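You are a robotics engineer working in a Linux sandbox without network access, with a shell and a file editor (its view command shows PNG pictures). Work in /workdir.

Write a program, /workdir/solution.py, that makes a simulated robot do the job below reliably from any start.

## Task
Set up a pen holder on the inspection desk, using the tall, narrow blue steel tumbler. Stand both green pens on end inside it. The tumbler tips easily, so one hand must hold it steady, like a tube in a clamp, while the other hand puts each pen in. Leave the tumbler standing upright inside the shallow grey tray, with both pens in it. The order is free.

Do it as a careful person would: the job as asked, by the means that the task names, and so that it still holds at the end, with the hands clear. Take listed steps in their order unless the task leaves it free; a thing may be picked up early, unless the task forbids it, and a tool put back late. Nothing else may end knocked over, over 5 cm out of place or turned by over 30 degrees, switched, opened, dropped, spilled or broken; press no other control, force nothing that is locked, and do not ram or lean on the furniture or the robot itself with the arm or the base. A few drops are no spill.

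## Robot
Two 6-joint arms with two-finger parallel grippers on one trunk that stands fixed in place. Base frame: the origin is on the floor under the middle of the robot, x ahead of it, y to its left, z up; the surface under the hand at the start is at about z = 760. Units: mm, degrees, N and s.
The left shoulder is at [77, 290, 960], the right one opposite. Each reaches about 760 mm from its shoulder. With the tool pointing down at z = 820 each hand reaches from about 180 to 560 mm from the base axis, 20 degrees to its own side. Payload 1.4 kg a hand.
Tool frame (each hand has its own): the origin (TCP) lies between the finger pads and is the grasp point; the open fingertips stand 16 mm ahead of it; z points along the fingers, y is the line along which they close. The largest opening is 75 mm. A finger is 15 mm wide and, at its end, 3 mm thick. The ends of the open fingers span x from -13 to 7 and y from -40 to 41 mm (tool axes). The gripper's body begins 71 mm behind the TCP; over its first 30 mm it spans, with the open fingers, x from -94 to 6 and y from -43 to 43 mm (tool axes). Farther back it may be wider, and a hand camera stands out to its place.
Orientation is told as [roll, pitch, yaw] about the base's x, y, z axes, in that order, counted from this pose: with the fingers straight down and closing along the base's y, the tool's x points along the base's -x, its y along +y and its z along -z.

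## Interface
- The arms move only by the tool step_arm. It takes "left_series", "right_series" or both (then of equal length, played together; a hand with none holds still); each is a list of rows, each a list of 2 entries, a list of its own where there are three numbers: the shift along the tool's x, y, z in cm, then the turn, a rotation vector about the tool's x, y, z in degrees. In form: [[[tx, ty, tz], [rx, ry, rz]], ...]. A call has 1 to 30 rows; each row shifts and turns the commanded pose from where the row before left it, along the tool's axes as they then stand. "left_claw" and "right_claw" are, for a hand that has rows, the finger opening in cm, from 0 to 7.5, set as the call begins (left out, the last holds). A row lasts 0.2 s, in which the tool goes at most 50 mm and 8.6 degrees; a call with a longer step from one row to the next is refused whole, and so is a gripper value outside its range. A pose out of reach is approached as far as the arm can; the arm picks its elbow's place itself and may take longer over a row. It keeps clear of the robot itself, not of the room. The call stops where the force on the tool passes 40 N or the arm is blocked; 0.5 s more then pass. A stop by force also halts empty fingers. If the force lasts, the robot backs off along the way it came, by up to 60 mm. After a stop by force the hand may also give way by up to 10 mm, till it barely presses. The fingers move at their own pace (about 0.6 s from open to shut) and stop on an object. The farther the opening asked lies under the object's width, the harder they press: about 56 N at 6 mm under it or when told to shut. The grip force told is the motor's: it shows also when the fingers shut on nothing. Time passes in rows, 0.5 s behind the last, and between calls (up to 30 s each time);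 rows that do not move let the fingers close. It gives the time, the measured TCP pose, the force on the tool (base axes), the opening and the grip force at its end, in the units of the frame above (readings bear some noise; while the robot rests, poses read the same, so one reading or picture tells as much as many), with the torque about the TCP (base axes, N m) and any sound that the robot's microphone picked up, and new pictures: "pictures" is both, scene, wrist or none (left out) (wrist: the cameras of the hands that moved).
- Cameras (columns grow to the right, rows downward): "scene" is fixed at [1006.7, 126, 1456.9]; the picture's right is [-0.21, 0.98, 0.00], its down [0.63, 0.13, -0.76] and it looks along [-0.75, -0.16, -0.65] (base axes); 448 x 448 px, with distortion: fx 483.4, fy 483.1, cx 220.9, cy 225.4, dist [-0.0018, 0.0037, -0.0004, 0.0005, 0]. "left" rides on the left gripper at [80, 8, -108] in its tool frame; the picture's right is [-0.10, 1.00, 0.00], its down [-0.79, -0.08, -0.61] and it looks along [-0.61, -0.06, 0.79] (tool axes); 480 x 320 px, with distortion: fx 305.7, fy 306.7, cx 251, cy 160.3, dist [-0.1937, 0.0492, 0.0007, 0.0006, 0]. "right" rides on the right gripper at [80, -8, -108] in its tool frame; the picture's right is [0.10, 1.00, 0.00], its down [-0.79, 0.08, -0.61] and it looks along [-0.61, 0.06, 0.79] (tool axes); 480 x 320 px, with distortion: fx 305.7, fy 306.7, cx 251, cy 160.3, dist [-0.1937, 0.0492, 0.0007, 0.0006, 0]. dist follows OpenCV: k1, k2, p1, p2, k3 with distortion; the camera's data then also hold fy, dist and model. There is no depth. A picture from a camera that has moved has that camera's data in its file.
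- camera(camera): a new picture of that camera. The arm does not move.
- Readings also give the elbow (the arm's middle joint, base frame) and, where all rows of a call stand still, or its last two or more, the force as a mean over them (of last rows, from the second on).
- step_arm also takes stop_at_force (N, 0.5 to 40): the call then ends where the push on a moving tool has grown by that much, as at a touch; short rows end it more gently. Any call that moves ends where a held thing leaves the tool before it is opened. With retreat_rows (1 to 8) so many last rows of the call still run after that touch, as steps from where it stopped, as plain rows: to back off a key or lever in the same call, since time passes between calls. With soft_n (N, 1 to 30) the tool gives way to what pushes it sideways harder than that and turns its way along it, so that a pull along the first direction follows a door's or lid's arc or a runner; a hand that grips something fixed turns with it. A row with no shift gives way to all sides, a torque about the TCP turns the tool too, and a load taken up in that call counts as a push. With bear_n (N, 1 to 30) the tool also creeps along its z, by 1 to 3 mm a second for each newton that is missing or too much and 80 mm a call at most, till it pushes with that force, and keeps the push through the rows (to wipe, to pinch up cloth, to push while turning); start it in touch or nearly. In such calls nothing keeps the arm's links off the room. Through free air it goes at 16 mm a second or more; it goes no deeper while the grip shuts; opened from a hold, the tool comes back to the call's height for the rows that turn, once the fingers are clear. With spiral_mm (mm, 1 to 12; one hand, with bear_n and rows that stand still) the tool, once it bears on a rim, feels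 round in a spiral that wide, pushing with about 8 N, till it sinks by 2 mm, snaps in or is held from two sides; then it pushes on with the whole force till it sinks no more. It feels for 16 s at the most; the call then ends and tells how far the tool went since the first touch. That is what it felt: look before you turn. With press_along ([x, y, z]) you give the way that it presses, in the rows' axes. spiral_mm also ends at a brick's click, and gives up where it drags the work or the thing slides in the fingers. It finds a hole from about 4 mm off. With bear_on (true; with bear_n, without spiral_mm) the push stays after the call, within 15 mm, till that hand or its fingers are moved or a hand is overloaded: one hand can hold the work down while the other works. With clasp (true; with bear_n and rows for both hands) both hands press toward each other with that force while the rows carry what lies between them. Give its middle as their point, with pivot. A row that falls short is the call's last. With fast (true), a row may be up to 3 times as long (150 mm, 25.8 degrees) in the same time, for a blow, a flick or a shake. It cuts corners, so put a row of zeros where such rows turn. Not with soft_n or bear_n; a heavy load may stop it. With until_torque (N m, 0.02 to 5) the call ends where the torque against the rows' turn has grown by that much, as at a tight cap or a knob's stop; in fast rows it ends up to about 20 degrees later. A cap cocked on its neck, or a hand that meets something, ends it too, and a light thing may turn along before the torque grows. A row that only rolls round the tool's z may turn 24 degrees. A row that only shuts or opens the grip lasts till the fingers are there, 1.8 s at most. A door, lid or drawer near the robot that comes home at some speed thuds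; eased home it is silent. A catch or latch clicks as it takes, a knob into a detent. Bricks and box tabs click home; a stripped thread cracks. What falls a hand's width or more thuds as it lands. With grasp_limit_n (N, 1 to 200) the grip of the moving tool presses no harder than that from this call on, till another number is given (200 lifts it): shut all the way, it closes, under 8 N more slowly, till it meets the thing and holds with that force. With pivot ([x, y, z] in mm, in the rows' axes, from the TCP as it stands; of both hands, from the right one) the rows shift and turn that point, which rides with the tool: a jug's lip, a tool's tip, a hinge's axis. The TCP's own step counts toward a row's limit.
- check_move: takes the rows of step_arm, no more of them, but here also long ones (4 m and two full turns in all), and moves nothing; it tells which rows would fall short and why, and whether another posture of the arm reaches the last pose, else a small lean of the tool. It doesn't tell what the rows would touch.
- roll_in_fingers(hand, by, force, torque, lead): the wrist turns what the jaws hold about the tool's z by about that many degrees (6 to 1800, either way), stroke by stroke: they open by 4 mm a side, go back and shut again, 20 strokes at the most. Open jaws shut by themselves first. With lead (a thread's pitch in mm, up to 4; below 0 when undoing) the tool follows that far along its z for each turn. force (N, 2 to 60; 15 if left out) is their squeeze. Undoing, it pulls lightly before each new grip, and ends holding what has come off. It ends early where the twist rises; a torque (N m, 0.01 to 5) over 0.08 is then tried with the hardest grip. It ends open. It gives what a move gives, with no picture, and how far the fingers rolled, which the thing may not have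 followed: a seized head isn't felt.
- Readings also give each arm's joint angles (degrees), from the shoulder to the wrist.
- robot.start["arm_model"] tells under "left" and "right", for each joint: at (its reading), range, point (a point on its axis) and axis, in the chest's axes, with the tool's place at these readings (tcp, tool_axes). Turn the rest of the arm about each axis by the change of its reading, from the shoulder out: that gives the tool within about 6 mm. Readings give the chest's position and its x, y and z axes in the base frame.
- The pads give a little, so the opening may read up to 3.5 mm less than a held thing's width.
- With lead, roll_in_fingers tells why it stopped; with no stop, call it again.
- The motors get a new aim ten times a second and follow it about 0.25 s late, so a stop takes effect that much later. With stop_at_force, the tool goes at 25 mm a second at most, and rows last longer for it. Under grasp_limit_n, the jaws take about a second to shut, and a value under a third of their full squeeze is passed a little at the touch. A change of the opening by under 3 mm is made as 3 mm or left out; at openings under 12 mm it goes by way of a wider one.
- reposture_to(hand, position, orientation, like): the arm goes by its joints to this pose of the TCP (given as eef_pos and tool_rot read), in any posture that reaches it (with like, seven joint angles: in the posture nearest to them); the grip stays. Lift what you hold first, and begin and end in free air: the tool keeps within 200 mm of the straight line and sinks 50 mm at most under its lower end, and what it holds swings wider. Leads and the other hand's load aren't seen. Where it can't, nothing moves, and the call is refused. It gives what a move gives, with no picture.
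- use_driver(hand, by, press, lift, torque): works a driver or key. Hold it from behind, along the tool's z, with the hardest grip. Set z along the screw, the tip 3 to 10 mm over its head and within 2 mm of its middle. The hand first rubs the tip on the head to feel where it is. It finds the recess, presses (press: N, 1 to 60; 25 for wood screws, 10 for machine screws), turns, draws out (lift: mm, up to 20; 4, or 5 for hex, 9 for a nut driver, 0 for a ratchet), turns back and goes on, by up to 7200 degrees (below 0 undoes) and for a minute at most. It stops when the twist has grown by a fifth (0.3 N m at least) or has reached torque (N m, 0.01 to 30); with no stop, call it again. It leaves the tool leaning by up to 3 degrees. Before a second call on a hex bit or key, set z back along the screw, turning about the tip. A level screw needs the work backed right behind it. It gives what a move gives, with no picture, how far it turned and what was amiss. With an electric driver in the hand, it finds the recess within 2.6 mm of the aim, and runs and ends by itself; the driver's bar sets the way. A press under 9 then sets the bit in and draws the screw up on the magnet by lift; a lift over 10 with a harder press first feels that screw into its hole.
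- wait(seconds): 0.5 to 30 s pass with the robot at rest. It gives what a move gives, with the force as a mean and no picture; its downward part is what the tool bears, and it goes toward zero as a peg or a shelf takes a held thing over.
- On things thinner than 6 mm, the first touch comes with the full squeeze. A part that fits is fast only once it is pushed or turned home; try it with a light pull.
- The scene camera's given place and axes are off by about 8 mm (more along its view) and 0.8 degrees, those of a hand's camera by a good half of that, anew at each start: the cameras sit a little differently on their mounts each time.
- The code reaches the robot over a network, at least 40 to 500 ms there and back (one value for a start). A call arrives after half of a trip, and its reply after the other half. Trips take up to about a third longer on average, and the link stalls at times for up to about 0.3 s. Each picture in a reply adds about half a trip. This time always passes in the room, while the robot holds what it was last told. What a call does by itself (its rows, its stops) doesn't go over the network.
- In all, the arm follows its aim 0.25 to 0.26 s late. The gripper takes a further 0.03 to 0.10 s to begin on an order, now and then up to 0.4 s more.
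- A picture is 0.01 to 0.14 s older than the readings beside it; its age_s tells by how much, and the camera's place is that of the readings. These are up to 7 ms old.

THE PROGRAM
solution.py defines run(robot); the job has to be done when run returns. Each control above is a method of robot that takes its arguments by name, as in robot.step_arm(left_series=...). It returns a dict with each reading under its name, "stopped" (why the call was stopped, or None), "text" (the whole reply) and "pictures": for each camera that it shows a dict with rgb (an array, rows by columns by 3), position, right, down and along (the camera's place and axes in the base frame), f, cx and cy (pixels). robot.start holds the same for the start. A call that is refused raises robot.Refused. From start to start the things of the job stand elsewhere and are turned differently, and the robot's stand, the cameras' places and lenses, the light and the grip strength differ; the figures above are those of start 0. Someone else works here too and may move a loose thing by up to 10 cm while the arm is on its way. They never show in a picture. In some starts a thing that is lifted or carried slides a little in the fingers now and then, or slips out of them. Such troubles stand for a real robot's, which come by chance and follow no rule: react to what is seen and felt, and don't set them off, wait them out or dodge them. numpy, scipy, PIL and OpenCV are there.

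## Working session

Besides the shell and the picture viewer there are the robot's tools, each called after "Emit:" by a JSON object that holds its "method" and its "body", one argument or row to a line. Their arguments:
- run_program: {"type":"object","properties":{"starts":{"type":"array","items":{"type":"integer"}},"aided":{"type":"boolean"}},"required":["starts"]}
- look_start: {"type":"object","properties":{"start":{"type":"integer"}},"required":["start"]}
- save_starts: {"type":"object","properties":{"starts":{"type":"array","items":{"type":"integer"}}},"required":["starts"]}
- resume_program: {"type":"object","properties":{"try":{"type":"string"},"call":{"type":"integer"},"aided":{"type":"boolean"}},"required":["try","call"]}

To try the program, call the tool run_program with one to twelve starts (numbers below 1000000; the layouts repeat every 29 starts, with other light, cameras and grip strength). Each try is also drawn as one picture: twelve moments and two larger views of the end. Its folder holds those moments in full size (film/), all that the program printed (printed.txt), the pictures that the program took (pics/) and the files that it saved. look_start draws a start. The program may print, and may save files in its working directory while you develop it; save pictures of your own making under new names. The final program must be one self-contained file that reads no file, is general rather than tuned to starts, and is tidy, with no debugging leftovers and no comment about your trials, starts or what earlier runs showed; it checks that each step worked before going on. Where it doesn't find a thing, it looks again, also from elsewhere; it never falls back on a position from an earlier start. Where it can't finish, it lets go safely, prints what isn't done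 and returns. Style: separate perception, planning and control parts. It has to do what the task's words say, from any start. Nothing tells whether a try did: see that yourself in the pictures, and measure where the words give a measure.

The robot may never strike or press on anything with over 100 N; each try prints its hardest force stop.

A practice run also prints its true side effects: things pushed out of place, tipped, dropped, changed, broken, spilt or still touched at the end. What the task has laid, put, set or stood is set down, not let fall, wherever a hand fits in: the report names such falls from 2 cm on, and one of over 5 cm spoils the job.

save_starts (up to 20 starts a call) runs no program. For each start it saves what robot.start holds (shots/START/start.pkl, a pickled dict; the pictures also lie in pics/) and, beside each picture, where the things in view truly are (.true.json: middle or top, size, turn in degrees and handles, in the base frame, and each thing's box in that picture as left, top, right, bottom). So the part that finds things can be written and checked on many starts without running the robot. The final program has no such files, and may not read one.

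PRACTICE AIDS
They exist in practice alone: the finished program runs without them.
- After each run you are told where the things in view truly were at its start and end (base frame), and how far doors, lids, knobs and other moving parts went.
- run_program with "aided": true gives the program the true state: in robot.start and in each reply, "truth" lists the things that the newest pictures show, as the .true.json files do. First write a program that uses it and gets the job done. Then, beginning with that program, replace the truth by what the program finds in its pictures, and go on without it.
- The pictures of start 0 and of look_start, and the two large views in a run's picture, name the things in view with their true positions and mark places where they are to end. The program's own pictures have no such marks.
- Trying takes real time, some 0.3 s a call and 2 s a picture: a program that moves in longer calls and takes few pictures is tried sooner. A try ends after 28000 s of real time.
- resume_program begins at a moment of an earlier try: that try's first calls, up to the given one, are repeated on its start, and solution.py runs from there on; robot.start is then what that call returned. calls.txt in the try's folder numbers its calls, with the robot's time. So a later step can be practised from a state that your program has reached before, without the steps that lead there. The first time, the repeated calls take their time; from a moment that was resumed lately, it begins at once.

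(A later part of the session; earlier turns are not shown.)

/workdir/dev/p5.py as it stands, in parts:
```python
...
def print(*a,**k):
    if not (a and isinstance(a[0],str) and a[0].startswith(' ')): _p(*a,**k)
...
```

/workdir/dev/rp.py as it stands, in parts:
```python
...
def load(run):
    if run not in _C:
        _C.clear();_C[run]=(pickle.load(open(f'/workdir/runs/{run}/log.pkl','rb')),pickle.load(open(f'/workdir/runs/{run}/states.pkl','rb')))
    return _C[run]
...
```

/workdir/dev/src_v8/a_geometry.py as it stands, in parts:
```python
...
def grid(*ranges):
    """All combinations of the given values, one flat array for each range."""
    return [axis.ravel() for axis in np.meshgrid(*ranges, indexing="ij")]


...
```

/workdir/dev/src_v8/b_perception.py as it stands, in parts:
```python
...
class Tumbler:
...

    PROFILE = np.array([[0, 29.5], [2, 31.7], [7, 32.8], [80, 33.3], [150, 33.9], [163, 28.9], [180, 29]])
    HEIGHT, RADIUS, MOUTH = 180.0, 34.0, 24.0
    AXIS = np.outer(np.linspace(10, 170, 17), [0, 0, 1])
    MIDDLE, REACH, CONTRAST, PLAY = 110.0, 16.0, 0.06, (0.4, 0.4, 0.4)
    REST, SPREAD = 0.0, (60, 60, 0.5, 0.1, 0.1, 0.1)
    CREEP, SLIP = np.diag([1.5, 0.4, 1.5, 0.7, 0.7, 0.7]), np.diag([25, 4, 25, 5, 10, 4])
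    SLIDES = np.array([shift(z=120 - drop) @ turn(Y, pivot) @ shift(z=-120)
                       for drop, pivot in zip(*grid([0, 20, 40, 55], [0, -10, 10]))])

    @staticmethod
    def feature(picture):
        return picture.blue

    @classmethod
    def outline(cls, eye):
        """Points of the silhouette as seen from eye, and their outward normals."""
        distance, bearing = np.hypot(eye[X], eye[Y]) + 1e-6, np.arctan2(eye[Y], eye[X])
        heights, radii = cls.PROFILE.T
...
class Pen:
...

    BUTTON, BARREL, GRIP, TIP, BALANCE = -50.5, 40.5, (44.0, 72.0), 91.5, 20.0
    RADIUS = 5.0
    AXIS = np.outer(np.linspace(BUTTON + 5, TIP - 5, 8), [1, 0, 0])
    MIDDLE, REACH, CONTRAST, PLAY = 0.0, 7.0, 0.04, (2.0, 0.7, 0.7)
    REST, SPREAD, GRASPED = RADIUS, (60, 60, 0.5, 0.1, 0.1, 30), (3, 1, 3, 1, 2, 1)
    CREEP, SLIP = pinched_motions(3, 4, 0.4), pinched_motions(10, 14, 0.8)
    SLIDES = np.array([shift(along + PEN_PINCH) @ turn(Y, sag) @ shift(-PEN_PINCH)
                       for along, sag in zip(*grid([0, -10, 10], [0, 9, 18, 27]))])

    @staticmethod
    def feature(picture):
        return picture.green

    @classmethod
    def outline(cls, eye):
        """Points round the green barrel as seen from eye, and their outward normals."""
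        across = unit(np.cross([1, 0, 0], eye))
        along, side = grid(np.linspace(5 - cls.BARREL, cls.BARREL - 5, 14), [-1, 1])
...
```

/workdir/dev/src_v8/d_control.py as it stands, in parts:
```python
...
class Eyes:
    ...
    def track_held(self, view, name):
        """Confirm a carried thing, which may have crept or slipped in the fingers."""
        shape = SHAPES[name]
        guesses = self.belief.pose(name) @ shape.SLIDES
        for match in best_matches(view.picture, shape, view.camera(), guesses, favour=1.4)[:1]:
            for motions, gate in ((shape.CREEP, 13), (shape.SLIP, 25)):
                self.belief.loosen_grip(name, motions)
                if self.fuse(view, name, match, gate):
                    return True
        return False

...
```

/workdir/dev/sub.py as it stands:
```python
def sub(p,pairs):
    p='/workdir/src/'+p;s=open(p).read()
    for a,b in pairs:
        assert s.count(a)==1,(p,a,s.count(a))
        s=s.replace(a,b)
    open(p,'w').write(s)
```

```bash
cd /workdir && cat > dev/tu3.py <<'E'
import pickle,numpy as np
np.set_printoptions(precision=1,suppress=True,linewidth=200)
D=pickle.load(open('/tmp/tu0.pkl','rb'))+pickle.load(open('/tmp/tu1.pkl','rb'))
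def err(P,t):
    c=P[:3,3]+90*P[:3,2];l=np.degrees(np.arccos(min(1,P[2,2])))
    return np.linalg.norm(c-t['centre']),abs(l-t['tilt'])
def bad(P,t):
    e=err(P,t);return e[0]>13 or e[1]>6
def cur(d,f=1.4):
    C=[c for c in d['C'] if c['merit']>0]
    return max(C,key=lambda c:c['merit']*(1 if c['k'] else f)) if C else None
def res(d,c): return c['pose'] if c and c['how'] else d['P0']
if __name__=='__main__':
  n=0
  for d in D:
    c=cur(d);t=d['truth'];c0=[x for x in d['C'] if x['k']==0]
    if bad(res(d,c),t) or bad(d['P0'],t) or (c and c['how']=='slip'):
        print(d['run'][:3]+'_'+d['run'][9:],d['i'],'prior',np.array(err(d['P0'],t)),'->',np.array(err(res(d,c),t)),'BAD' if bad(res(d,c),t) else '',' | '.join(f"{'*' if x is c else ''}k{x['k']} {x['share']:.2f}/{x['count']} {x['how']} {err(x['pose'],t)[0]:.0f},{err(x['pose'],t)[1]:.0f}" for x in d['C'] if x is c or x['k']==0 or (x['how'] and bad(x['pose'],t)!=bad(res(d,c),t)))[:150])
E
python3 dev/tu3.py | head -90
```

```text
016_21 179 prior [13.3  0.7] -> [12.6  0.7]  *k0 1.00/85 creep 13,1 | k8 0.73/61 slip 24,0
016_21 181 prior [13.6  0.9] -> [12.3  0.7]  *k0 0.99/90 creep 12,1 | k8 0.64/60 slip 29,1 | k10 0.65/60 slip 27,1
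016_21 186 prior [13.1  1. ] -> [13.   0.8]  *k0 0.97/89 creep 13,1 | k6 0.97/91 creep 13,1 | k7 1.00/91 creep 13,1 | k8 0.71/66 slip 26,2 | k9 0.65/60 slip 36,0
016_21 223 prior [15.9  0.6] -> [15.3  0.9] BAD *k0 1.00/69 creep 15,1
016_21 226 prior [16.9  0.1] -> [16.3  0.3] BAD *k0 0.99/71 creep 16,0
016_21 230 prior [13.4  0.3] -> [13.4  0. ] BAD *k0 0.98/86 creep 13,0
016_21 232 prior [13.2  1.1] -> [12.7  0.8]  *k0 0.97/76 creep 13,1 | k7 0.99/82 slip 17,4
016_21 234 prior [13.1  0.7] -> [12.3  0.7]  *k0 1.00/77 creep 12,1
016_27 196 prior [31.5  0.4] -> [8.8 1.1]  *k0 0.99/84 slip 9,1 | k9 0.92/92 slip 10,11 | k11 0.94/94 slip 12,12
017_2 115 prior [7.1 6. ] -> [3.9 0.5]  *k0 0.99/68 slip 4,1 | k4 0.83/52 slip 23,5 | k7 0.82/49 slip 24,6
017_27 152 prior [23.7 62. ] -> [23.7 62. ] BAD k0 0.15/11 slip 15,48
017_27 155 prior [24.  61.7] -> [24.  61.7] BAD k0 0.17/16 slip 30,54
017_27 159 prior [24.7 61.6] -> [24.7 61.6] BAD k0 0.10/8 slip 48,60
017_27 175 prior [32.2 63. ] -> [32.2 63. ] BAD k0 0.16/13 slip 59,58
017_27 179 prior [33.5 63.3] -> [33.5 63.3] BAD k0 0.20/16 slip 45,45
017_27 182 prior [32.6 62.5] -> [32.6 62.5] BAD k0 0.45/30 slip 44,47
017_27 242 prior [30.2 62. ] -> [30.2 62. ] BAD k0 0.32/21 slip 59,51
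017_27 246 prior [31.9 60.8] -> [31.9 60.8] BAD k0 0.26/19 slip 37,52
017_27 250 prior [31.5 60.7] -> [31.5 60.7] BAD k0 0.14/12 creep 34,61
017_27 254 prior [30. 60.] -> [30. 60.] BAD k0 0.41/24 slip 51,47
017_27 256 prior [30.6 60.4] -> [30.6 60.4] BAD k0 0.43/26 slip 55,47
017_27 264 prior [31. 61.] -> [31. 61.] BAD k0 0.18/13 creep 33,60
017_27 268 prior [33.3 60.2] -> [33.3 60.2] BAD k0 0.15/13 slip 29,55
017_27 271 prior [32.7 60.6] -> [32.7 60.6] BAD k0 0.14/11 creep 35,60
017_27 275 prior [31.7 58.8] -> [31.7 58.8] BAD k0 0.14/10 creep 33,59
017_27 288 prior [33.8 59.8] -> [33.8 59.8] BAD k0 0.24/17 slip 52,55
017_27 290 prior [34.7 59.9] -> [34.7 59.9] BAD k0 0.18/17 slip 37,53
017_27 293 prior [33.1 59.9] -> [33.1 59.9] BAD k0 0.17/16 slip 35,51
017_27 300 prior [36.3 58.1] -> [36.3 58.1] BAD k0 0.13/12 slip 36,56
017_27 303 prior [35.  58.7] -> [35.  58.7] BAD k0 0.17/16 slip 38,52
017_27 310 prior [38.3 57.1] -> [38.3 57.1] BAD k0 0.19/18 creep 40,56
017_27 313 prior [37.  56.3] -> [37.  56.3] BAD k0 0.16/15 slip 37,51
017_27 320 prior [41.3 55.1] -> [41.3 55.1] BAD k0 0.18/17 creep 40,54
017_27 323 prior [39.8 55.9] -> [39.8 55.9] BAD k0 0.13/12 slip 41,50
017_27 330 prior [43.2 54.3] -> [43.2 54.3] BAD k0 0.20/19 slip 43,51
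017_27 333 prior [43.3 54.8] -> [43.3 54.8] BAD k0 0.15/14 slip 45,50
017_27 340 prior [46.9 53.1] -> [46.9 53.1] BAD k0 0.16/16 creep 43,53
017_27 343 prior [46.2 53.9] -> [46.2 53.9] BAD k0 0.16/16 creep 43,53
017_27 350 prior [52.4 51.9] -> [52.4 51.9] BAD k0 0.19/19 creep 49,52
017_27 353 prior [52.6 52.7] -> [52.6 52.7] BAD k0 0.17/20 slip 65,50
017_27 360 prior [55.6 53.2] -> [55.6 53.2] BAD k0 0.13/16 creep 65,51
017_27 363 prior [54.9 53.8] -> [54.9 53.8] BAD k0 0.17/20 creep 64,52
017_27 370 prior [58.6 53. ] -> [58.6 53. ] BAD k0 0.14/17 creep 72,53
017_27 374 prior [58.4 53.7] -> [58.4 53.7] BAD k0 0.14/16 creep 71,53
017_27 447 prior [61.2 53.4] -> [61.2 53.4] BAD k0 0.19/22 slip 75,45
017_27 451 prior [63.2 51.1] -> [63.2 51.1] BAD k0 0.08/10 creep 76,51
017_27 455 prior [63.1 50.8] -> [63.1 50.8] BAD k0 0.08/9 creep 71,51
017_27 459 prior [63.  51.3] -> [63.  51.3] BAD k0 0.12/14 creep 68,53
017_27 463 prior [63.3 51.2] -> [63.3 51.2] BAD k0 0.11/13 slip 71,51
017_27 467 prior [64.  50.9] -> [64.  50.9] BAD k0 0.13/16 slip 73,38
017_27 471 prior [66.  51.6] -> [66.  51.6] BAD k0 0.06/7 slip 65,44
017_27 475 prior [66.5 51.5] -> [66.5 51.5] BAD k0 0.07/8 creep 69,51
017_27 479 prior [67.4 51.2] -> [67.4 51.2] BAD k0 0.07/8 creep 69,50
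017_27 483 prior [67.3 51. ] -> [67.3 51. ] BAD k0 0.08/9 creep 71,51
017_27 487 prior [67.8 51.7] -> [67.8 51.7] BAD k0 0.14/16 creep 68,53
017_27 491 prior [67.8 51.4] -> [67.8 51.4] BAD k0 0.10/12 creep 75,50
017_27 495 prior [67.5 51.6] -> [67.5 51.6] BAD k0 0.08/10 creep 73,48
017_27 499 prior [68.1 51.4] -> [68.1 51.4] BAD k0 0.08/10 creep 75,48
017_27 503 prior [67.8 51.3] -> [67.8 51.3] BAD k0 0.15/18 slip 82,47
017_27 507 prior [67.7 51.3] -> [67.7 51.3] BAD k0 0.18/22 slip 83,43
017_27 511 prior [68.1 51.4] -> [68.1 51.4] BAD k0 0.19/23 slip 84,45
017_27 515 prior [68.1 51.3] -> [68.1 51.3] BAD k0 0.15/18 slip 85,44
017_27 519 prior [68.  51.3] -> [68.  51.3] BAD k0 0.19/23 slip 88,42
017_27 523 prior [68.  51.4] -> [68.  51.4] BAD k0 0.10/12 slip 68,44
017_27 527 prior [68.9 51.4] -> [68.9 51.4] BAD k0 0.12/14 creep 70,50
017_27 531 prior [68.9 51.4] -> [68.9 51.4] BAD k0 0.16/19 creep 73,50
017_27 535 prior [68.2 51.4] -> [68.2 51.4] BAD k0 0.11/13 slip 60,45
017_27 539 prior [68.7 51.4] -> [68.7 51.4] BAD k0 0.18/21 slip 82,46
017_27 543 prior [68.8 50.6] -> [68.8 50.6] BAD k0 0.13/16 slip 84,46
017_27 547 prior [68.8 50.7] -> [68.8 50.7] BAD k0 0.14/16 creep 69,50
017_27 551 prior [68.8 50.7] -> [68.8 50.7] BAD k0 0.16/19 slip 81,45
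017_27 555 prior [68.2 50.8] -> [68.2 50.8] BAD k0 0.17/20 slip 86,46
017_27 559 prior [69.1 50.8] -> [69.1 50.8] BAD k0 0.16/19 slip 85,46
017_27 563 prior [68.7 50.8] -> [68.7 50.8] BAD k0 0.16/19 slip 79,45
017_27 567 prior [68.9 50.8] -> [68.9 50.8] BAD k0 0.17/20 slip 84,44
017_27 571 prior [68.5 50.5] -> [68.5 50.5] BAD k0 0.09/11 slip 69,42
017_27 575 prior [68.7 50.5] -> [68.7 50.5] BAD k0 0.16/18 slip 76,45
017_27 579 prior [68.7 50.5] -> [68.7 50.5] BAD k0 0.11/13 creep 73,49
017_27 583 prior [68.7 50.5] -> [68.7 50.5] BAD k0 0.16/18 slip 82,44
017_27 587 prior [68.7 50.5] -> [68.7 50.5] BAD k0 0.14/16 slip 87,44
017_27 591 prior [68.5 50.5] -> [68.5 50.5] BAD k0 0.09/10 creep 78,46
017_27 595 prior [68.9 50.5] -> [68.9 50.5] BAD k0 0.06/7 creep 73,48
017_27 598 prior [68.8 50.5] -> [68.8 50.5] BAD k0 0.20/22 slip 73,44
017_27 602 prior [68.8 50.5] -> [68.8 50.5] BAD k0 0.11/13 slip 68,41
017_27 606 prior [68.8 50.5] -> [68.8 50.5] BAD k0 0.08/9 creep 75,50
017_27 610 prior [68.7 50.5] -> [68.7 50.5] BAD k0 0.11/13 creep 72,48
017_27 614 prior [68.9 50.5] -> [68.9 50.5] BAD k0 0.14/17 creep 69,49
017_27 618 prior [68.4 50.5] -> [68.4 50.5] BAD k0 0.13/15 creep 69,48
017_27 622 prior [68.5 50.5] -> [68.5 50.5] BAD k0 0.15/17 creep 69,50
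017_27 626 prior [68.7 50.5] -> [68.7 50.5] BAD k0 0.14/16 creep 71,50
```

```bash
cd /workdir && python3 dev/tu3.py | grep -v "^017_27\|^016_21" | head -70
```

```text
016_27 196 prior [31.5  0.4] -> [8.8 1.1]  *k0 0.99/84 slip 9,1 | k9 0.92/92 slip 10,11 | k11 0.94/94 slip 12,12
017_2 115 prior [7.1 6. ] -> [3.9 0.5]  *k0 0.99/68 slip 4,1 | k4 0.83/52 slip 23,5 | k7 0.82/49 slip 24,6
018_27 178 prior [28.6  0. ] -> [6.4 1.5]  *k0 1.00/81 slip 6,1 | k9 0.96/86 slip 11,12 | k11 0.97/89 slip 12,13
019_100 229 prior [12.4  0.7] -> [13.2  0.9] BAD *k0 1.00/33 creep 13,1 | k1 0.94/31 creep 13,1
022_113 255 prior [32.   2.2] -> [28.   2.4] BAD *k2 1.00/14 slip 28,2
022_113 259 prior [24.5  3.3] -> [21.3  1.7] BAD *k0 0.94/15 creep 21,2
022_113 316 prior [13.2  0.7] -> [12.5  0.4]  *k0 0.97/56 creep 12,0
022_123 175 prior [7.5 1.7] -> [17.6  1.6] BAD k0 0.85/11 creep 9,1 | *k5 0.80/16 slip 18,2
023_113 189 prior [13.1  0.5] -> [11.8  0.5]  *k0 1.00/22 creep 12,0
023_113 191 prior [13.1  0.4] -> [12.4  0.6]  *k0 1.00/37 creep 12,1
023_113 193 prior [13.4  0.6] -> [13.2  0.2] BAD *k0 0.94/47 creep 13,0 | k7 0.93/37 creep 13,1 | k8 0.94/47 creep 13,0
023_131 203 prior [4.2 0.5] -> [22.6 15. ] BAD k0 0.92/61 creep 3,0 | *k6 0.96/78 slip 23,15
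023_131 207 prior [22.9 15.6] -> [19.6 14.5] BAD k0 0.78/76 creep 19,14 | *k10 0.88/72 creep 20,15
023_131 210 prior [18.9 14.7] -> [19.7 13.2] BAD *k0 0.88/91 creep 20,13
023_133 162 prior [5.1 0.6] -> [8.2 0.2]  *k0 1.00/55 slip 8,0 | k1 1.00/58 slip 17,0 | k2 1.00/58 slip 18,0 | k5 1.00/56 slip 18,0
023_133 173 prior [12.7  0.7] -> [14.4  0.2] BAD *k0 0.99/73 creep 14,0
018_20 83 prior [21.8  0.2] -> [20.8  0. ] BAD *k0 1.00/66 creep 21,0
018_20 85 prior [20.3  0.6] -> [19.6  0. ] BAD *k0 1.00/65 creep 20,0
018_20 89 prior [19.2  0.1] -> [18.8  0.1] BAD *k0 1.00/64 creep 19,0
018_20 184 prior [56.8  1.1] -> [26.5  1.3] BAD *k0 0.99/75 slip 26,1
018_20 185 prior [26.3  1.3] -> [17.9  1. ] BAD *k0 1.00/74 creep 18,1
018_20 186 prior [17.9  1. ] -> [13.6  1. ] BAD *k0 1.00/74 creep 14,1
018_28 191 prior [66.6  0.6] -> [20.9  0.6] BAD *k0 1.00/86 slip 21,1
018_28 195 prior [20.6  0.3] -> [12.3  0.2]  *k0 1.00/87 slip 12,0 | k10 0.66/61 slip 23,1
022_26 166 prior [13.6  0.2] -> [11.5  0.1]  *k0 1.00/82 creep 12,0 | k7 0.91/71 slip 18,5 | k10 0.94/74 slip 22,8
023_130 170 prior [30.3  2.2] -> [18.1  0.1] BAD *k0 1.00/81 slip 18,0
023_130 171 prior [17.4  0.1] -> [12.1  0.1]  *k0 1.00/81 creep 12,0 | k7 0.73/67 slip 26,2 | k9 0.98/91 slip 25,15 | k10 0.66/64 slip 32,1 | k11 0.97/90 slip 27,15
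023_130 209 prior [19.2  0.3] -> [4.1 1. ]  *k0 1.00/79 slip 4,1 | k10 0.69/58 slip 25,3
023_55 174 prior [13.2  1.4] -> [12.2  1.8]  *k0 0.88/21 creep 12,2
```

```bash
cd /workdir && cat > dev/tu4.py <<'E'
import sys;sys.path.append('/workdir/dev')
from tu3 import *
D=[d for d in D if d['truth']['tilt']<30]
for f in(1,1.4,2,2.5,3,5):
    E=np.array([err(res(d,cur(d,f)),d['truth']) for d in D]);ch=[(d['run'][:3]+d['run'][9:],d['i'],cur(d,f)['k'],np.round(err(res(d,cur(d,f)),d['truth']))) for d in D if cur(d,f) and cur(d,f)['k']]
    print(f,len(D),E.mean(0),(E[:,0]>16).sum(),(E[:,1]>5).sum(),len(ch),ch if f>=2.5 and f<3 else '')
E
python3 dev/tu4.py
```

```text
1 576 [7.3 1.7] 57 46 393 
1.4 576 [6.  0.6] 14 3 12 
2 576 [5.9 0.6] 13 2 4 
2.5 576 [5.9 0.6] 13 2 3 [('022113', 255, 2, array([28.,  2.])), ('022123', 175, 5, array([18.,  2.])), ('023113', 158, 2, array([5., 0.]))]
3 576 [5.9 0.6] 13 2 3 
5 576 [5.9 0.6] 13 2 3 
```

```bash
cd /workdir && python3 - <<'E'
exec(open('/workdir/dev/sub.py').read())
sub('b_perception.py',[
('''                       for drop, pivot in zip(*grid([0, 20, 40, 55], [0, -10, 10]))])
''','''                       for drop, pivot in zip(*grid([0, 20, 40, 55], [0, -10, 10]))])
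    FAVOUR = 2.5
'''),
('''                       for along, sag in zip(*grid([0, -10, 10], [0, 9, 18, 27]))])
''','''                       for along, sag in zip(*grid([0, -10, 10], [0, 9, 18, 27]))])
    FAVOUR = 1.4
''')])
sub('d_control.py',[("guesses, favour=1.4)","guesses, shape.FAVOUR)")])
E
python3 build.py dev; sed -n 1,172p src/a_geometry.py
```

```text
2063 lines
"""Stand both green pens in the blue tumbler and leave the tumbler upright in the grey tray.

Units are mm, degrees and N. A pose is a 4 x 4 matrix, in the base frame unless said otherwise.
"""
from collections import namedtuple
from contextlib import suppress
from copy import copy

import cv2
import numpy as np
from numpy.linalg import inv, norm
from scipy.linalg import block_diag
from scipy.spatial.transform import Rotation

HANDS = ("left", "right")
PENS = ("pen 1", "pen 2")
DESK = 760.0
X, Y, Z = range(3)


# ======================================================================================
# Geometry
# ======================================================================================

def shift(x=0.0, y=0.0, z=0.0):
    offset = np.stack(np.broadcast_arrays(x, y, z), -1)
    pose = np.tile(np.eye(4), offset.shape[:-1] + (1, 1))
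    pose[..., :3, 3] = offset
    return pose


def turn(axis, degrees):
    angle = np.radians(degrees)
    pose = np.tile(np.eye(4), np.shape(angle) + (1, 1))
    i, j = (axis + 1) % 3, (axis + 2) % 3
    pose[..., i, i] = pose[..., j, j] = np.cos(angle)
    pose[..., j, i] = np.sin(angle)
    pose[..., i, j] = -np.sin(angle)
    return pose


def position(pose):
    return pose[..., :3, 3]


def heading(pose, axis=X):
    return np.degrees(np.arctan2(pose[..., Y, axis], pose[..., X, axis]))


def lean(pose):
    """Angle between the pose's z axis and the vertical."""
    return np.degrees(np.arccos(np.clip(pose[..., Z, Z], -1, 1)))


def nudge(pose, change):
    """Shift a pose by change[:3] and turn it about its own origin by the rotation vector change[3:]."""
    change = np.asarray(change, float)
    moved = pose.copy()
    moved[:3, :3] = cv2.Rodrigues(np.radians(change[3:]))[0] @ pose[:3, :3]
    moved[:3, 3] += change[:3]
    return moved


def difference(pose, origin):
    """The change that nudges origin to pose."""
    rotation = pose[..., :3, :3] @ np.swapaxes(origin[..., :3, :3], -1, -2)
    return np.concatenate([position(pose) - position(origin),
                           np.degrees(Rotation.from_matrix(rotation).as_rotvec())], -1)


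def transform(pose, points):
    return np.asarray(points, float) @ np.swapaxes(pose[..., :3, :3], -1, -2) + pose[..., None, :3, 3]


def unit(vectors):
    return vectors / (norm(vectors, axis=-1, keepdims=True) + 1e-12)


def grid(*ranges):
    """All combinations of the given values, one flat array for each range."""
    return [axis.ravel() for axis in np.meshgrid(*ranges, indexing="ij")]


FINGERS_AHEAD = turn(Y, 90)


def facing(azimuth, dip):
    """Tool orientation with the fingers towards azimuth, dip below the horizon, and the camera underneath."""
    return turn(Z, azimuth) @ turn(Y, dip) @ FINGERS_AHEAD


class Arm:
    """Kinematics of one arm; all methods take single values or stacks of them."""

    LIMITS = np.array([[-148, 173], [-88, 118], [2, 175], [-88, 88], [2, 178], [-118, 118]], float)
    OFFSET, UPPER, FORE, FORE_RISE, WRIST = 20.0, 264.0, 245.0, 60.0, 74.0
    TCP = shift(44, 0, 166.3)

    def __init__(self, hand, chest):
        self.side = 1 if hand == "right" else -1
        self.base = np.asarray(chest, float) + [60, -300 * self.side, 0]

    def links(self, joints):
        """Poses of the shoulder, the elbow, the forearm's end, the wrist and the tool."""
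        q = np.moveaxis(np.asarray(joints, float), -1, 0)
        shoulder = shift(*self.base) @ turn(Z, self.side * q[0]) @ shift(self.OFFSET) @ turn(Y, q[1])
        elbow = shoulder @ shift(z=self.UPPER) @ turn(Y, q[2] - 90)
        forearm = elbow @ shift(self.FORE, 0, self.FORE_RISE) @ turn(Y, q[3])
        wrist = forearm @ shift(self.WRIST)
        tool = wrist @ turn(Z, self.side * (90 - q[4])) @ turn(X, self.side * q[5]) @ FINGERS_AHEAD @ self.TCP
        return shoulder, elbow, forearm, wrist, tool

    def tool(self, joints):
        return self.links(joints)[-1]

    def joints(self, tool):
        """Joint angles that reach the tool pose; NaN where it is too far away."""
        wrist = tool @ inv(FINGERS_AHEAD @ self.TCP)
        x, y, z = np.moveaxis(position(wrist) - self.base, -1, 0)
        swing = np.degrees(np.arctan2(y, x))
        local = turn(Z, -swing) @ wrist
        pitch = np.arctan2(-local[..., Z, X], local[..., X, X])
        yaw = np.degrees(np.arcsin(np.clip(local[..., Y, X], -1, 1)))
        roll = np.degrees(np.arctan2(-local[..., Y, Z], local[..., Y, Y]))
        out = np.hypot(x, y) - self.OFFSET - self.WRIST * np.cos(pitch)
        up = z + self.WRIST * np.sin(pitch)
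        a, b = self.UPPER, np.hypot(self.FORE, self.FORE_RISE)
        cosine = (out ** 2 + up ** 2 - a * a - b * b) / (2 * a * b)
        bend = np.arccos(np.where(abs(cosine) < 1, cosine, np.nan))
        lift = np.degrees(np.arctan2(out, up) - np.arctan2(b * np.sin(bend), a + b * np.cos(bend)))
        elbow = np.degrees(bend + np.arctan2(self.FORE_RISE, self.FORE))
        return np.stack([self.side * swing, lift, elbow, np.degrees(pitch) - lift - elbow + 90,
                         90 - self.side * yaw, self.side * roll], -1)

    def slack(self, joints):
        """Degrees left to the nearest joint limit or to the stretched elbow; negative where out of reach."""
        room = np.minimum(joints - self.LIMITS[:, 0], self.LIMITS[:, 1] - joints).min(-1)
        return np.nan_to_num(np.minimum(room, (joints[..., 2] - 30) / 2), nan=-99)

    def jacobian(self, joints):
        return difference(self.tool(joints + 0.01 * np.eye(6)), self.tool(joints)).T / 0.01

    def spheres(self, joints, opening):
        """Centres and radii of spheres that cover the arm and its hand."""
        _, elbow, forearm, wrist, tool = self.links(joints)
        hand = hand_spheres(opening)
        parts = [(tool, hand),
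                 (wrist, np.array([[0, 0, 0, 42], [0, 0, 55, 42]])),
                 (forearm, np.array([[0, 0, 0, 52]])),
                 (elbow, np.array([[0, 0, 0, 55], [55, 0, 55, 50], [120, 0, 60, 40], [185, 0, 60, 40],
                                   [-20, 0, -70, 40]]))]
        return (np.concatenate([transform(pose, balls[:, :3]) for pose, balls in parts], -2),
                np.concatenate([balls[:, 3] for _, balls in parts]))


# Sections through a wedge-shaped finger: tool z, thickness, tool x of the sloping edge.
FINGER = np.array([[16, 2.8, -3], [5, 4.7, -15.8], [-5, 6.3, -24.5], [-15, 9, -32.5], [-30, 15.5, -44.9],
                   [-42, 20.4, -60], [-53, 24, -79], [-62, 25, -94]])
FINGER_EDGE = 6.5
HAND_CAMERA = np.array([80, 0, -108.0])
FINGERTIP_SPHERES = 16


def hand_spheres(opening):
    """Rows of x, y, z and radius in the tool frame; the first FINGERTIP_SPHERES mark the fingers' ends."""
    fingers = [[x, side * (opening / 2 + thickness), z, 0]
               for z, thickness, slope in FINGER for x in (FINGER_EDGE, slope) for side in (-1, 1)]
    body = [[x, y, -84, 15] for x in (-79, -44, -9) for y in (-48, -16, 16, 48)]
    rest = [[*HAND_CAMERA, 22], [45, 0, -115, 14], [10, 0, -122, 14], [-44, 0, -125, 40]]
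    return np.array(fingers + body + rest, float)
```

Emit:
{"method": "run_program", "body": {
  "starts": [131,136,137,138,139,140,141,142,143,144,145,146],
  "aided": true
}}

```text
start 131: the program ran to its end; ended at 280 s after 182 calls; force stops 0; side effects: none; picture: runs/024_start131/film.png
truly, at the start (base frame, mm): steel tumbler middle [425.0, 3.0, 850.0], turned 96.0 degrees; pen middle [453.0, -300.0, 765.0], turned 10.0 degrees; pen middle [523.0, -49.0, 765.0], turned -75.0 degrees; sample tray top [527.0, 286.0, 768.0], turned -87.0 degrees; sample tray middle [527.0, 286.0, 780.0], turned -87.0 degrees; ink pad middle [700.0, 100.0, 768.0], turned -90.0 degrees; head route card middle [660.0, -50.0, 760.0], turned -87.0 degrees; cord route card middle [660.0, 280.0, 760.0], turned -90.0 degrees
truly, at the end (base frame, mm): steel tumbler middle [535.0, 292.0, 858.0], turned 170.0 degrees; pen middle [537.0, 298.0, 843.0], turned -49.0 degrees; pen middle [526.0, 296.0, 845.0], turned -39.0 degrees; sample tray middle [527.0, 286.0, 780.0], turned -87.0 degrees; QC PASS stamp middle [660.0, 430.0, 799.0], turned -90.0 degrees; cord route card middle [660.0, 280.0, 760.0], turned -90.0 degrees
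truly, parts that move: qc desk right drawer slides from 0 (shut) to 427 (open) mm: 0 at the start, 0 to 0 on the way, 0 at the end
[22] Setback: the pen is not where it was.
[182] Done: both pens stand in the tumbler, and the tumbler stands in the tray.
[182] cpu 13

start 136: the program ran to its end; ended at 345 s after 230 calls; force stops 0; side effects: none; picture: runs/024_start136/film.png
truly, at the start (base frame, mm): steel tumbler middle [462.0, -17.0, 850.0], turned -171.0 degrees; pen middle [409.0, -237.0, 765.0], turned -34.0 degrees; flask top [462.0, -17.0, 768.0], turned -171.0 degrees; pen middle [450.0, -84.0, 765.0], turned -177.0 degrees; sample tray top [481.0, 186.0, 768.0], turned 28.0 degrees; sample tray middle [481.0, 186.0, 780.0], turned 28.0 degrees
truly, at the end (base frame, mm): steel tumbler middle [493.0, 185.0, 858.0], turned -158.0 degrees; flask top [493.0, 185.0, 776.0], turned -158.0 degrees; sample tray top [481.0, 186.0, 768.0], turned 28.0 degrees; sample tray middle [481.0, 186.0, 780.0], turned 28.0 degrees; QC PASS stamp middle [660.0, 380.0, 799.0], turned -90.0 degrees
truly, parts that move: qc desk right drawer slides from 0 (shut) to 427 (open) mm: 0 at the start, 0 to 0 on the way, 0 at the end; qc desk left drawer slides from 0 (shut) to 427 (open) mm: 0 at the start, 0 to 0 on the way, 0 at the end
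[112] Setback: the tumbler slid in the fingers and was set down.
[230] Done: both pens stand in the tumbler, and the tumbler stands in the tray.
[230] cpu 25

start 137: the program ran to its end; ended at 391 s after 222 calls; force stops 0; side effects: none; picture: runs/024_start137/film.png
truly, at the start (base frame, mm): steel tumbler middle [498.0, -100.0, 850.0], turned -161.0 degrees; pen middle [601.0, -345.0, 765.0], turned 84.0 degrees; flask top [498.0, -100.0, 768.0], turned -161.0 degrees; pen middle [590.0, -89.0, 765.0], turned 79.0 degrees; sample tray top [524.0, 271.0, 768.0], turned -81.0 degrees; sample tray middle [524.0, 271.0, 780.0], turned -81.0 degrees
truly, at the end (base frame, mm): steel tumbler middle [538.0, 264.0, 858.0], turned -57.0 degrees; pen middle [528.0, 267.0, 844.0], turned -13.0 degrees; sample tray top [524.0, 271.0, 768.0], turned -81.0 degrees; sample tray middle [524.0, 271.0, 780.0], turned -81.0 degrees
truly, parts that move: qc desk right drawer slides from 0 (shut) to 427 (open) mm: 0 at the start, 0 to 0 on the way, 0 at the end; qc desk left drawer slides from 0 (shut) to 427 (open) mm: 0 at the start, 0 to 0 on the way, 0 at the end
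[36] Setback: the pen has been moved.
[222] Done: both pens stand in the tumbler, and the tumbler stands in the tray.
[222] cpu 18

start 138: the program ran to its end; ended at 298 s after 181 calls; force stops 0; side effects: none; picture: runs/024_start138/film.png
truly, at the start (base frame, mm): steel tumbler middle [455.0, 25.0, 850.0], turned -123.0 degrees; pen middle [466.0, -260.0, 765.0], turned -20.0 degrees; flask top [455.0, 25.0, 768.0], turned -123.0 degrees; pen middle [481.0, -122.0, 765.0], turned -44.0 degrees; sample tray top [488.0, 260.0, 768.0], turned 127.0 degrees; sample tray middle [488.0, 260.0, 780.0], turned 127.0 degrees; head route card middle [660.0, -100.0, 760.0], turned -87.0 degrees; cord route card middle [660.0, 230.0, 760.0], turned -90.0 degrees; ink pad middle [700.0, 50.0, 768.0], turned -90.0 degrees
truly, at the end (base frame, mm): steel tumbler middle [497.0, 260.0, 858.0], turned -89.0 degrees; sample tray middle [488.0, 260.0, 780.0], turned 127.0 degrees; QC PASS stamp middle [660.0, 380.0, 799.0], turned -90.0 degrees
truly, parts that move: qc desk left drawer slides from 0 (shut) to 427 (open) mm: 0 at the start, 0 to 0 on the way, 0 at the end; qc desk right drawer slides from 0 (shut) to 427 (open) mm: 0 at the start, 0 to 0 on the way, 0 at the end
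[181] Done: both pens stand in the tumbler, and the tumbler stands in the tray.
[181] cpu 16

start 139: the program ran to its end; ended at 311 s after 173 calls; force stops 0; side effects: none; picture: runs/024_start139/film.png
truly, at the start (base frame, mm): steel tumbler middle [451.0, 54.0, 850.0], turned 5.0 degrees; pen middle [383.0, -293.0, 765.0], turned 113.0 degrees; flask top [451.0, 54.0, 768.0], turned 5.0 degrees; pen middle [478.0, -89.0, 765.0], turned -150.0 degrees; sample tray top [419.0, 384.0, 768.0], turned -84.0 degrees; sample tray middle [419.0, 384.0, 780.0], turned -84.0 degrees; head route card middle [660.0, -50.0, 760.0], turned -87.0 degrees; ink pad middle [700.0, 100.0, 768.0], turned -90.0 degrees; cord route card middle [660.0, 280.0, 760.0], turned -90.0 degrees
truly, at the end (base frame, mm): steel tumbler middle [422.0, 390.0, 858.0], turned 70.0 degrees; flask top [422.0, 390.0, 776.0], turned 70.0 degrees; sample tray top [419.0, 384.0, 768.0], turned -84.0 degrees; sample tray middle [419.0, 384.0, 780.0], turned -84.0 degrees; QC PASS stamp middle [660.0, 430.0, 799.0], turned -90.0 degrees
truly, parts that move: qc desk left drawer slides from 0 (shut) to 427 (open) mm: 0 at the start, 0 to 0 on the way, 0 at the end; qc desk right drawer slides from 0 (shut) to 427 (open) mm: 0 at the start, 0 to 0 on the way, 0 at the end
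[173] Done: both pens stand in the tumbler, and the tumbler stands in the tray.
[173] cpu 14

start 140: the program ran to its end; ended at 351 s after 229 calls; force stops 0; side effects: none; picture: runs/024_start140/film.png
truly, at the start (base frame, mm): steel tumbler middle [400.0, 14.0, 850.0], turned -18.0 degrees; pen middle [397.0, -275.0, 765.0], turned -36.0 degrees; pen middle [486.0, -112.0, 765.0], turned -157.0 degrees; sample tray top [522.0, 353.0, 768.0], turned 84.0 degrees; sample tray middle [522.0, 353.0, 780.0], turned 84.0 degrees; head route card middle [660.0, -50.0, 760.0], turned -87.0 degrees
truly, at the end (base frame, mm): steel tumbler middle [530.0, 357.0, 858.0], turned 49.0 degrees; pen middle [526.0, 365.0, 844.0], turned -57.0 degrees; pen middle [530.0, 353.0, 841.0], turned -18.0 degrees; sample tray middle [522.0, 353.0, 780.0], turned 84.0 degrees; QC PASS stamp middle [660.0, 430.0, 799.0], turned -90.0 degrees; cord route card middle [660.0, 280.0, 760.0], turned -90.0 degrees
truly, parts that move: qc desk right drawer slides from 0 (shut) to 427 (open) mm: 0 at the start, 0 to 0 on the way, 0 at the end
[59] Setback: stopped in row 8 (right hand): the held thing left the tool; the commanded pose is now the measured one.
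[69] Setback: the pen is not where it was.
[229] Done: both pens stand in the tumbler, and the tumbler stands in the tray.
[229] cpu 17

start 141: the program ran to its end; ended at 311 s after 200 calls; force stops 0; side effects: none; picture: runs/024_start141/film.png
truly, at the start (base frame, mm): steel tumbler middle [423.0, 24.0, 850.0], turned -136.0 degrees; pen middle [456.0, -240.0, 765.0], turned 159.0 degrees; flask top [423.0, 24.0, 768.0], turned -136.0 degrees; pen middle [341.0, -108.0, 765.0], turned -44.0 degrees; sample tray top [373.0, 345.0, 768.0], turned 121.0 degrees; sample tray middle [373.0, 345.0, 780.0], turned 121.0 degrees; head route card middle [560.0, -100.0, 760.0], turned -87.0 degrees; ink pad middle [600.0, 50.0, 768.0], turned -90.0 degrees; cord route card middle [560.0, 230.0, 760.0], turned -90.0 degrees; QC PASS stamp middle [560.0, 380.0, 799.0], turned -90.0 degrees; qc desk right drawer middle [494.0, -198.0, 604.0], slid to 0.0 (shut 0.0, open 427.0); rocker switch middle [690.0, -130.0, 774.0], turned -102.0 degrees; carbon brush middle [680.0, -210.0, 767.0], turned -93.0 degrees; ball bearing middle [700.0, -80.0, 764.0], turned -111.0 degrees
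truly, at the end (base frame, mm): steel tumbler middle [379.0, 346.0, 858.0], turned -5.0 degrees; flask top [379.0, 346.0, 776.0], turned -5.0 degrees; pen middle [386.0, 343.0, 841.0], turned 58.0 degrees; sample tray top [373.0, 345.0, 768.0], turned 121.0 degrees; sample tray middle [373.0, 345.0, 780.0], turned 121.0 degrees; QC PASS stamp middle [560.0, 380.0, 799.0], turned -90.0 degrees; grey rag middle [632.0, -425.0, 773.0], its own corners [[604.0, -333.0, 761.0], [666.0, -415.0, 762.0], [652.0, -538.0, 764.0], [543.0, -433.0, 762.0]], 38% lying open; cord route card middle [560.0, 230.0, 760.0], turned -90.0 degrees; inspection form middle [630.0, 530.0, 760.0], its own corners [[521.0, 598.0, 760.0], [529.0, 451.0, 761.0], [739.0, 461.0, 760.0], [731.0, 609.0, 760.0]], 100% lying open
truly, parts that move: qc desk right drawer slides from 0 (shut) to 427 (open) mm: 0 at the start, 0 to 0 on the way, 0 at the end; qc desk left drawer slides from 0 (shut) to 427 (open) mm: 0 at the start, 0 to 0 on the way, 0 at the end
[93] Setback: the pen has been moved.
[200] Done: both pens stand in the tumbler, and the tumbler stands in the tray.
[200] cpu 21

start 142: the program ran to its end; ended at 269 s after 173 calls; force stops 0; side effects: none; picture: runs/024_start142/film.png
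truly, at the start (base frame, mm): steel tumbler middle [459.0, -35.0, 850.0], turned -55.0 degrees; pen middle [489.0, -263.0, 765.0], turned 2.0 degrees; flask top [459.0, -35.0, 768.0], turned -55.0 degrees; pen middle [325.0, -33.0, 765.0], turned 104.0 degrees; sample tray top [421.0, 181.0, 768.0], turned -122.0 degrees; sample tray middle [421.0, 181.0, 780.0], turned -122.0 degrees; cord route card middle [610.0, 230.0, 760.0], turned -90.0 degrees; ink pad middle [650.0, 50.0, 768.0], turned -90.0 degrees; head route card middle [610.0, -100.0, 760.0], turned -87.0 degrees; QC PASS stamp middle [610.0, 380.0, 799.0], turned -90.0 degrees
truly, at the end (base frame, mm): steel tumbler middle [423.0, 178.0, 858.0], turned -12.0 degrees; pen middle [418.0, 185.0, 844.0], turned -111.0 degrees; sample tray middle [421.0, 181.0, 780.0], turned -122.0 degrees; cord route card middle [610.0, 230.0, 760.0], turned -90.0 degrees; grey rag middle [682.0, -425.0, 773.0], its own corners [[654.0, -333.0, 761.0], [716.0, -415.0, 762.0], [702.0, -538.0, 764.0], [593.0, -433.0, 762.0]], 38% lying open
truly, parts that move: qc desk right drawer slides from 0 (shut) to 427 (open) mm: 0 at the start, 0 to 0 on the way, 0 at the end
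[173] Done: both pens stand in the tumbler, and the tumbler stands in the tray.
[173] cpu 13

start 143: the program ran to its end; ended at 278 s after 186 calls; force stops 0; side effects: none; picture: runs/024_start143/film.png
truly, at the start (base frame, mm): steel tumbler middle [464.0, 77.0, 850.0], turned -155.0 degrees; pen middle [389.0, -398.0, 765.0], turned -102.0 degrees; flask top [464.0, 77.0, 768.0], turned -155.0 degrees; pen middle [358.0, -178.0, 765.0], turned -155.0 degrees; sample tray top [412.0, 296.0, 768.0], turned -74.0 degrees; sample tray middle [412.0, 296.0, 780.0], turned -74.0 degrees; cord route card middle [610.0, 180.0, 760.0], turned -90.0 degrees; head route card middle [610.0, -150.0, 760.0], turned -87.0 degrees; QC PASS stamp middle [610.0, 330.0, 799.0], turned -90.0 degrees; ink pad middle [650.0, 0.0, 768.0], turned -90.0 degrees
truly, at the end (base frame, mm): steel tumbler middle [423.0, 295.0, 858.0], turned -75.0 degrees; flask top [423.0, 295.0, 776.0], turned -75.0 degrees; sample tray top [412.0, 296.0, 768.0], turned -74.0 degrees; sample tray middle [412.0, 296.0, 780.0], turned -74.0 degrees; QC PASS stamp middle [610.0, 330.0, 799.0], turned -90.0 degrees; cord route card middle [610.0, 180.0, 760.0], turned -90.0 degrees
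truly, parts that move: qc desk left drawer slides from 0 (shut) to 427 (open) mm: 0 at the start, 0 to 0 on the way, 0 at the end; qc desk right drawer slides from 0 (shut) to 427 (open) mm: 0 at the start, 0 to 0 on the way, 0 at the end
[186] Done: both pens stand in the tumbler, and the tumbler stands in the tray.
[186] cpu 19

start 144: the program ran to its end; ended at 303 s after 212 calls; force stops 0; side effects: none; picture: runs/024_start144/film.png
truly, at the start (base frame, mm): steel tumbler middle [504.0, 107.0, 850.0], turned -112.0 degrees; pen middle [429.0, -217.0, 765.0], turned -123.0 degrees; flask top [504.0, 107.0, 768.0], turned -112.0 degrees; pen middle [431.0, -38.0, 765.0], turned -24.0 degrees; sample tray top [460.0, 269.0, 768.0], turned -88.0 degrees; sample tray middle [460.0, 269.0, 780.0], turned -88.0 degrees; cord route card middle [610.0, 280.0, 760.0], turned -90.0 degrees; head route card middle [610.0, -50.0, 760.0], turned -87.0 degrees; ink pad middle [650.0, 100.0, 768.0], turned -90.0 degrees; qc desk right drawer middle [544.0, -148.0, 604.0], slid to 0.0 (shut 0.0, open 427.0)
truly, at the end (base frame, mm): steel tumbler middle [470.0, 276.0, 858.0], turned -56.0 degrees; flask top [470.0, 276.0, 776.0], turned -56.0 degrees; sample tray top [460.0, 269.0, 768.0], turned -88.0 degrees; sample tray middle [460.0, 269.0, 780.0], turned -88.0 degrees; QC PASS stamp middle [610.0, 430.0, 799.0], turned -90.0 degrees; cord route card middle [610.0, 280.0, 760.0], turned -90.0 degrees; grey rag middle [682.0, -375.0, 773.0], its own corners [[654.0, -283.0, 761.0], [716.0, -365.0, 762.0], [702.0, -488.0, 764.0], [593.0, -383.0, 762.0]], 38% lying open
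truly, parts that move: qc desk right drawer slides from 0 (shut) to 427 (open) mm: 0 at the start, 0 to 0 on the way, 0 at the end; qc desk left drawer slides from 0 (shut) to 427 (open) mm: 0 at the start, 0 to 0 on the way, 0 at the end
[71] Setback: the pen does not go in.
[104] Setback: the pen is not where it was.
[212] Done: both pens stand in the tumbler, and the tumbler stands in the tray.
[212] cpu 22

start 145: the program ran to its end; ended at 297 s after 206 calls; force stops 0; side effects: none; picture: runs/024_start145/film.png
truly, at the start (base frame, mm): steel tumbler middle [345.0, 8.0, 850.0], turned 156.0 degrees; pen middle [507.0, -242.0, 765.0], turned 7.0 degrees; pen middle [488.0, -130.0, 765.0], turned 154.0 degrees; sample tray top [451.0, 229.0, 768.0], turned 63.0 degrees; sample tray middle [451.0, 229.0, 780.0], turned 63.0 degrees; head route card middle [610.0, -150.0, 760.0], turned -87.0 degrees; QC PASS stamp middle [610.0, 330.0, 799.0], turned -90.0 degrees; ink pad middle [650.0, 0.0, 768.0], turned -90.0 degrees
truly, at the end (base frame, mm): steel tumbler middle [457.0, 230.0, 858.0], turned -170.0 degrees; pen middle [452.0, 239.0, 845.0], turned -77.0 degrees; pen middle [451.0, 228.0, 843.0], turned -28.0 degrees; sample tray middle [451.0, 229.0, 780.0], turned 63.0 degrees; QC PASS stamp middle [610.0, 330.0, 799.0], turned -90.0 degrees; grey rag middle [682.0, -475.0, 773.0], its own corners [[654.0, -383.0, 761.0], [716.0, -465.0, 762.0], [702.0, -588.0, 764.0], [593.0, -483.0, 762.0]], 38% lying open
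truly, parts that move: qc desk left drawer slides from 0 (shut) to 427 (open) mm: 0 at the start, 0 to 0 on the way, 0 at the end; qc desk right drawer slides from 0 (shut) to 427 (open) mm: 0 at the start, 0 to 0 on the way, 0 at the end
[89] Setback: the pen has been moved.
[131] Setback: stopped in row 7 (right hand): the held thing left the tool; the commanded pose is now the measured one.
[206] Done: both pens stand in the tumbler, and the tumbler stands in the tray.
[206] cpu 15

start 146: the program ran to its end; ended at 252 s after 172 calls; force stops 0; side effects: none; picture: runs/024_start146/film.png
truly, at the start (base frame, mm): steel tumbler middle [351.0, 95.0, 850.0], turned 67.0 degrees; pen middle [294.0, -161.0, 765.0], turned -143.0 degrees; flask top [351.0, 95.0, 768.0], turned 67.0 degrees; pen middle [426.0, -55.0, 765.0], turned 95.0 degrees; sample tray top [370.0, 371.0, 768.0], turned -11.0 degrees; sample tray middle [370.0, 371.0, 780.0], turned -11.0 degrees; cord route card middle [560.0, 280.0, 760.0], turned -90.0 degrees; ink pad middle [600.0, 100.0, 768.0], turned -90.0 degrees; head route card middle [560.0, -50.0, 760.0], turned -87.0 degrees; QC PASS stamp middle [560.0, 430.0, 799.0], turned -90.0 degrees; qc desk left drawer middle [494.0, 387.0, 604.0], slid to 0.0 (shut 0.0, open 427.0); qc desk right drawer middle [494.0, -148.0, 604.0], slid to 0.0 (shut 0.0, open 427.0)
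truly, at the end (base frame, mm): steel tumbler middle [372.0, 375.0, 858.0], turned 126.0 degrees; flask top [372.0, 375.0, 776.0], turned 126.0 degrees; sample tray top [370.0, 371.0, 768.0], turned -11.0 degrees; sample tray middle [370.0, 371.0, 780.0], turned -11.0 degrees; QC PASS stamp middle [560.0, 430.0, 799.0], turned -90.0 degrees; cord route card middle [560.0, 280.0, 760.0], turned -90.0 degrees; grey rag middle [632.0, -375.0, 773.0], its own corners [[604.0, -283.0, 761.0], [666.0, -365.0, 762.0], [652.0, -488.0, 764.0], [543.0, -383.0, 762.0]], 38% lying open
truly, parts that move: qc desk left drawer slides from 0 (shut) to 427 (open) mm: 0 at the start, 0 to 0 on the way, 0 at the end; qc desk right drawer slides from 0 (shut) to 427 (open) mm: 0 at the start, 0 to 0 on the way, 0 at the end
[97] Setback: stopped in row 6 (right hand): the held thing left the tool; the commanded pose is now the measured one.
[172] Done: both pens stand in the tumbler, and the tumbler stands in the tray.
[172] cpu 13
```

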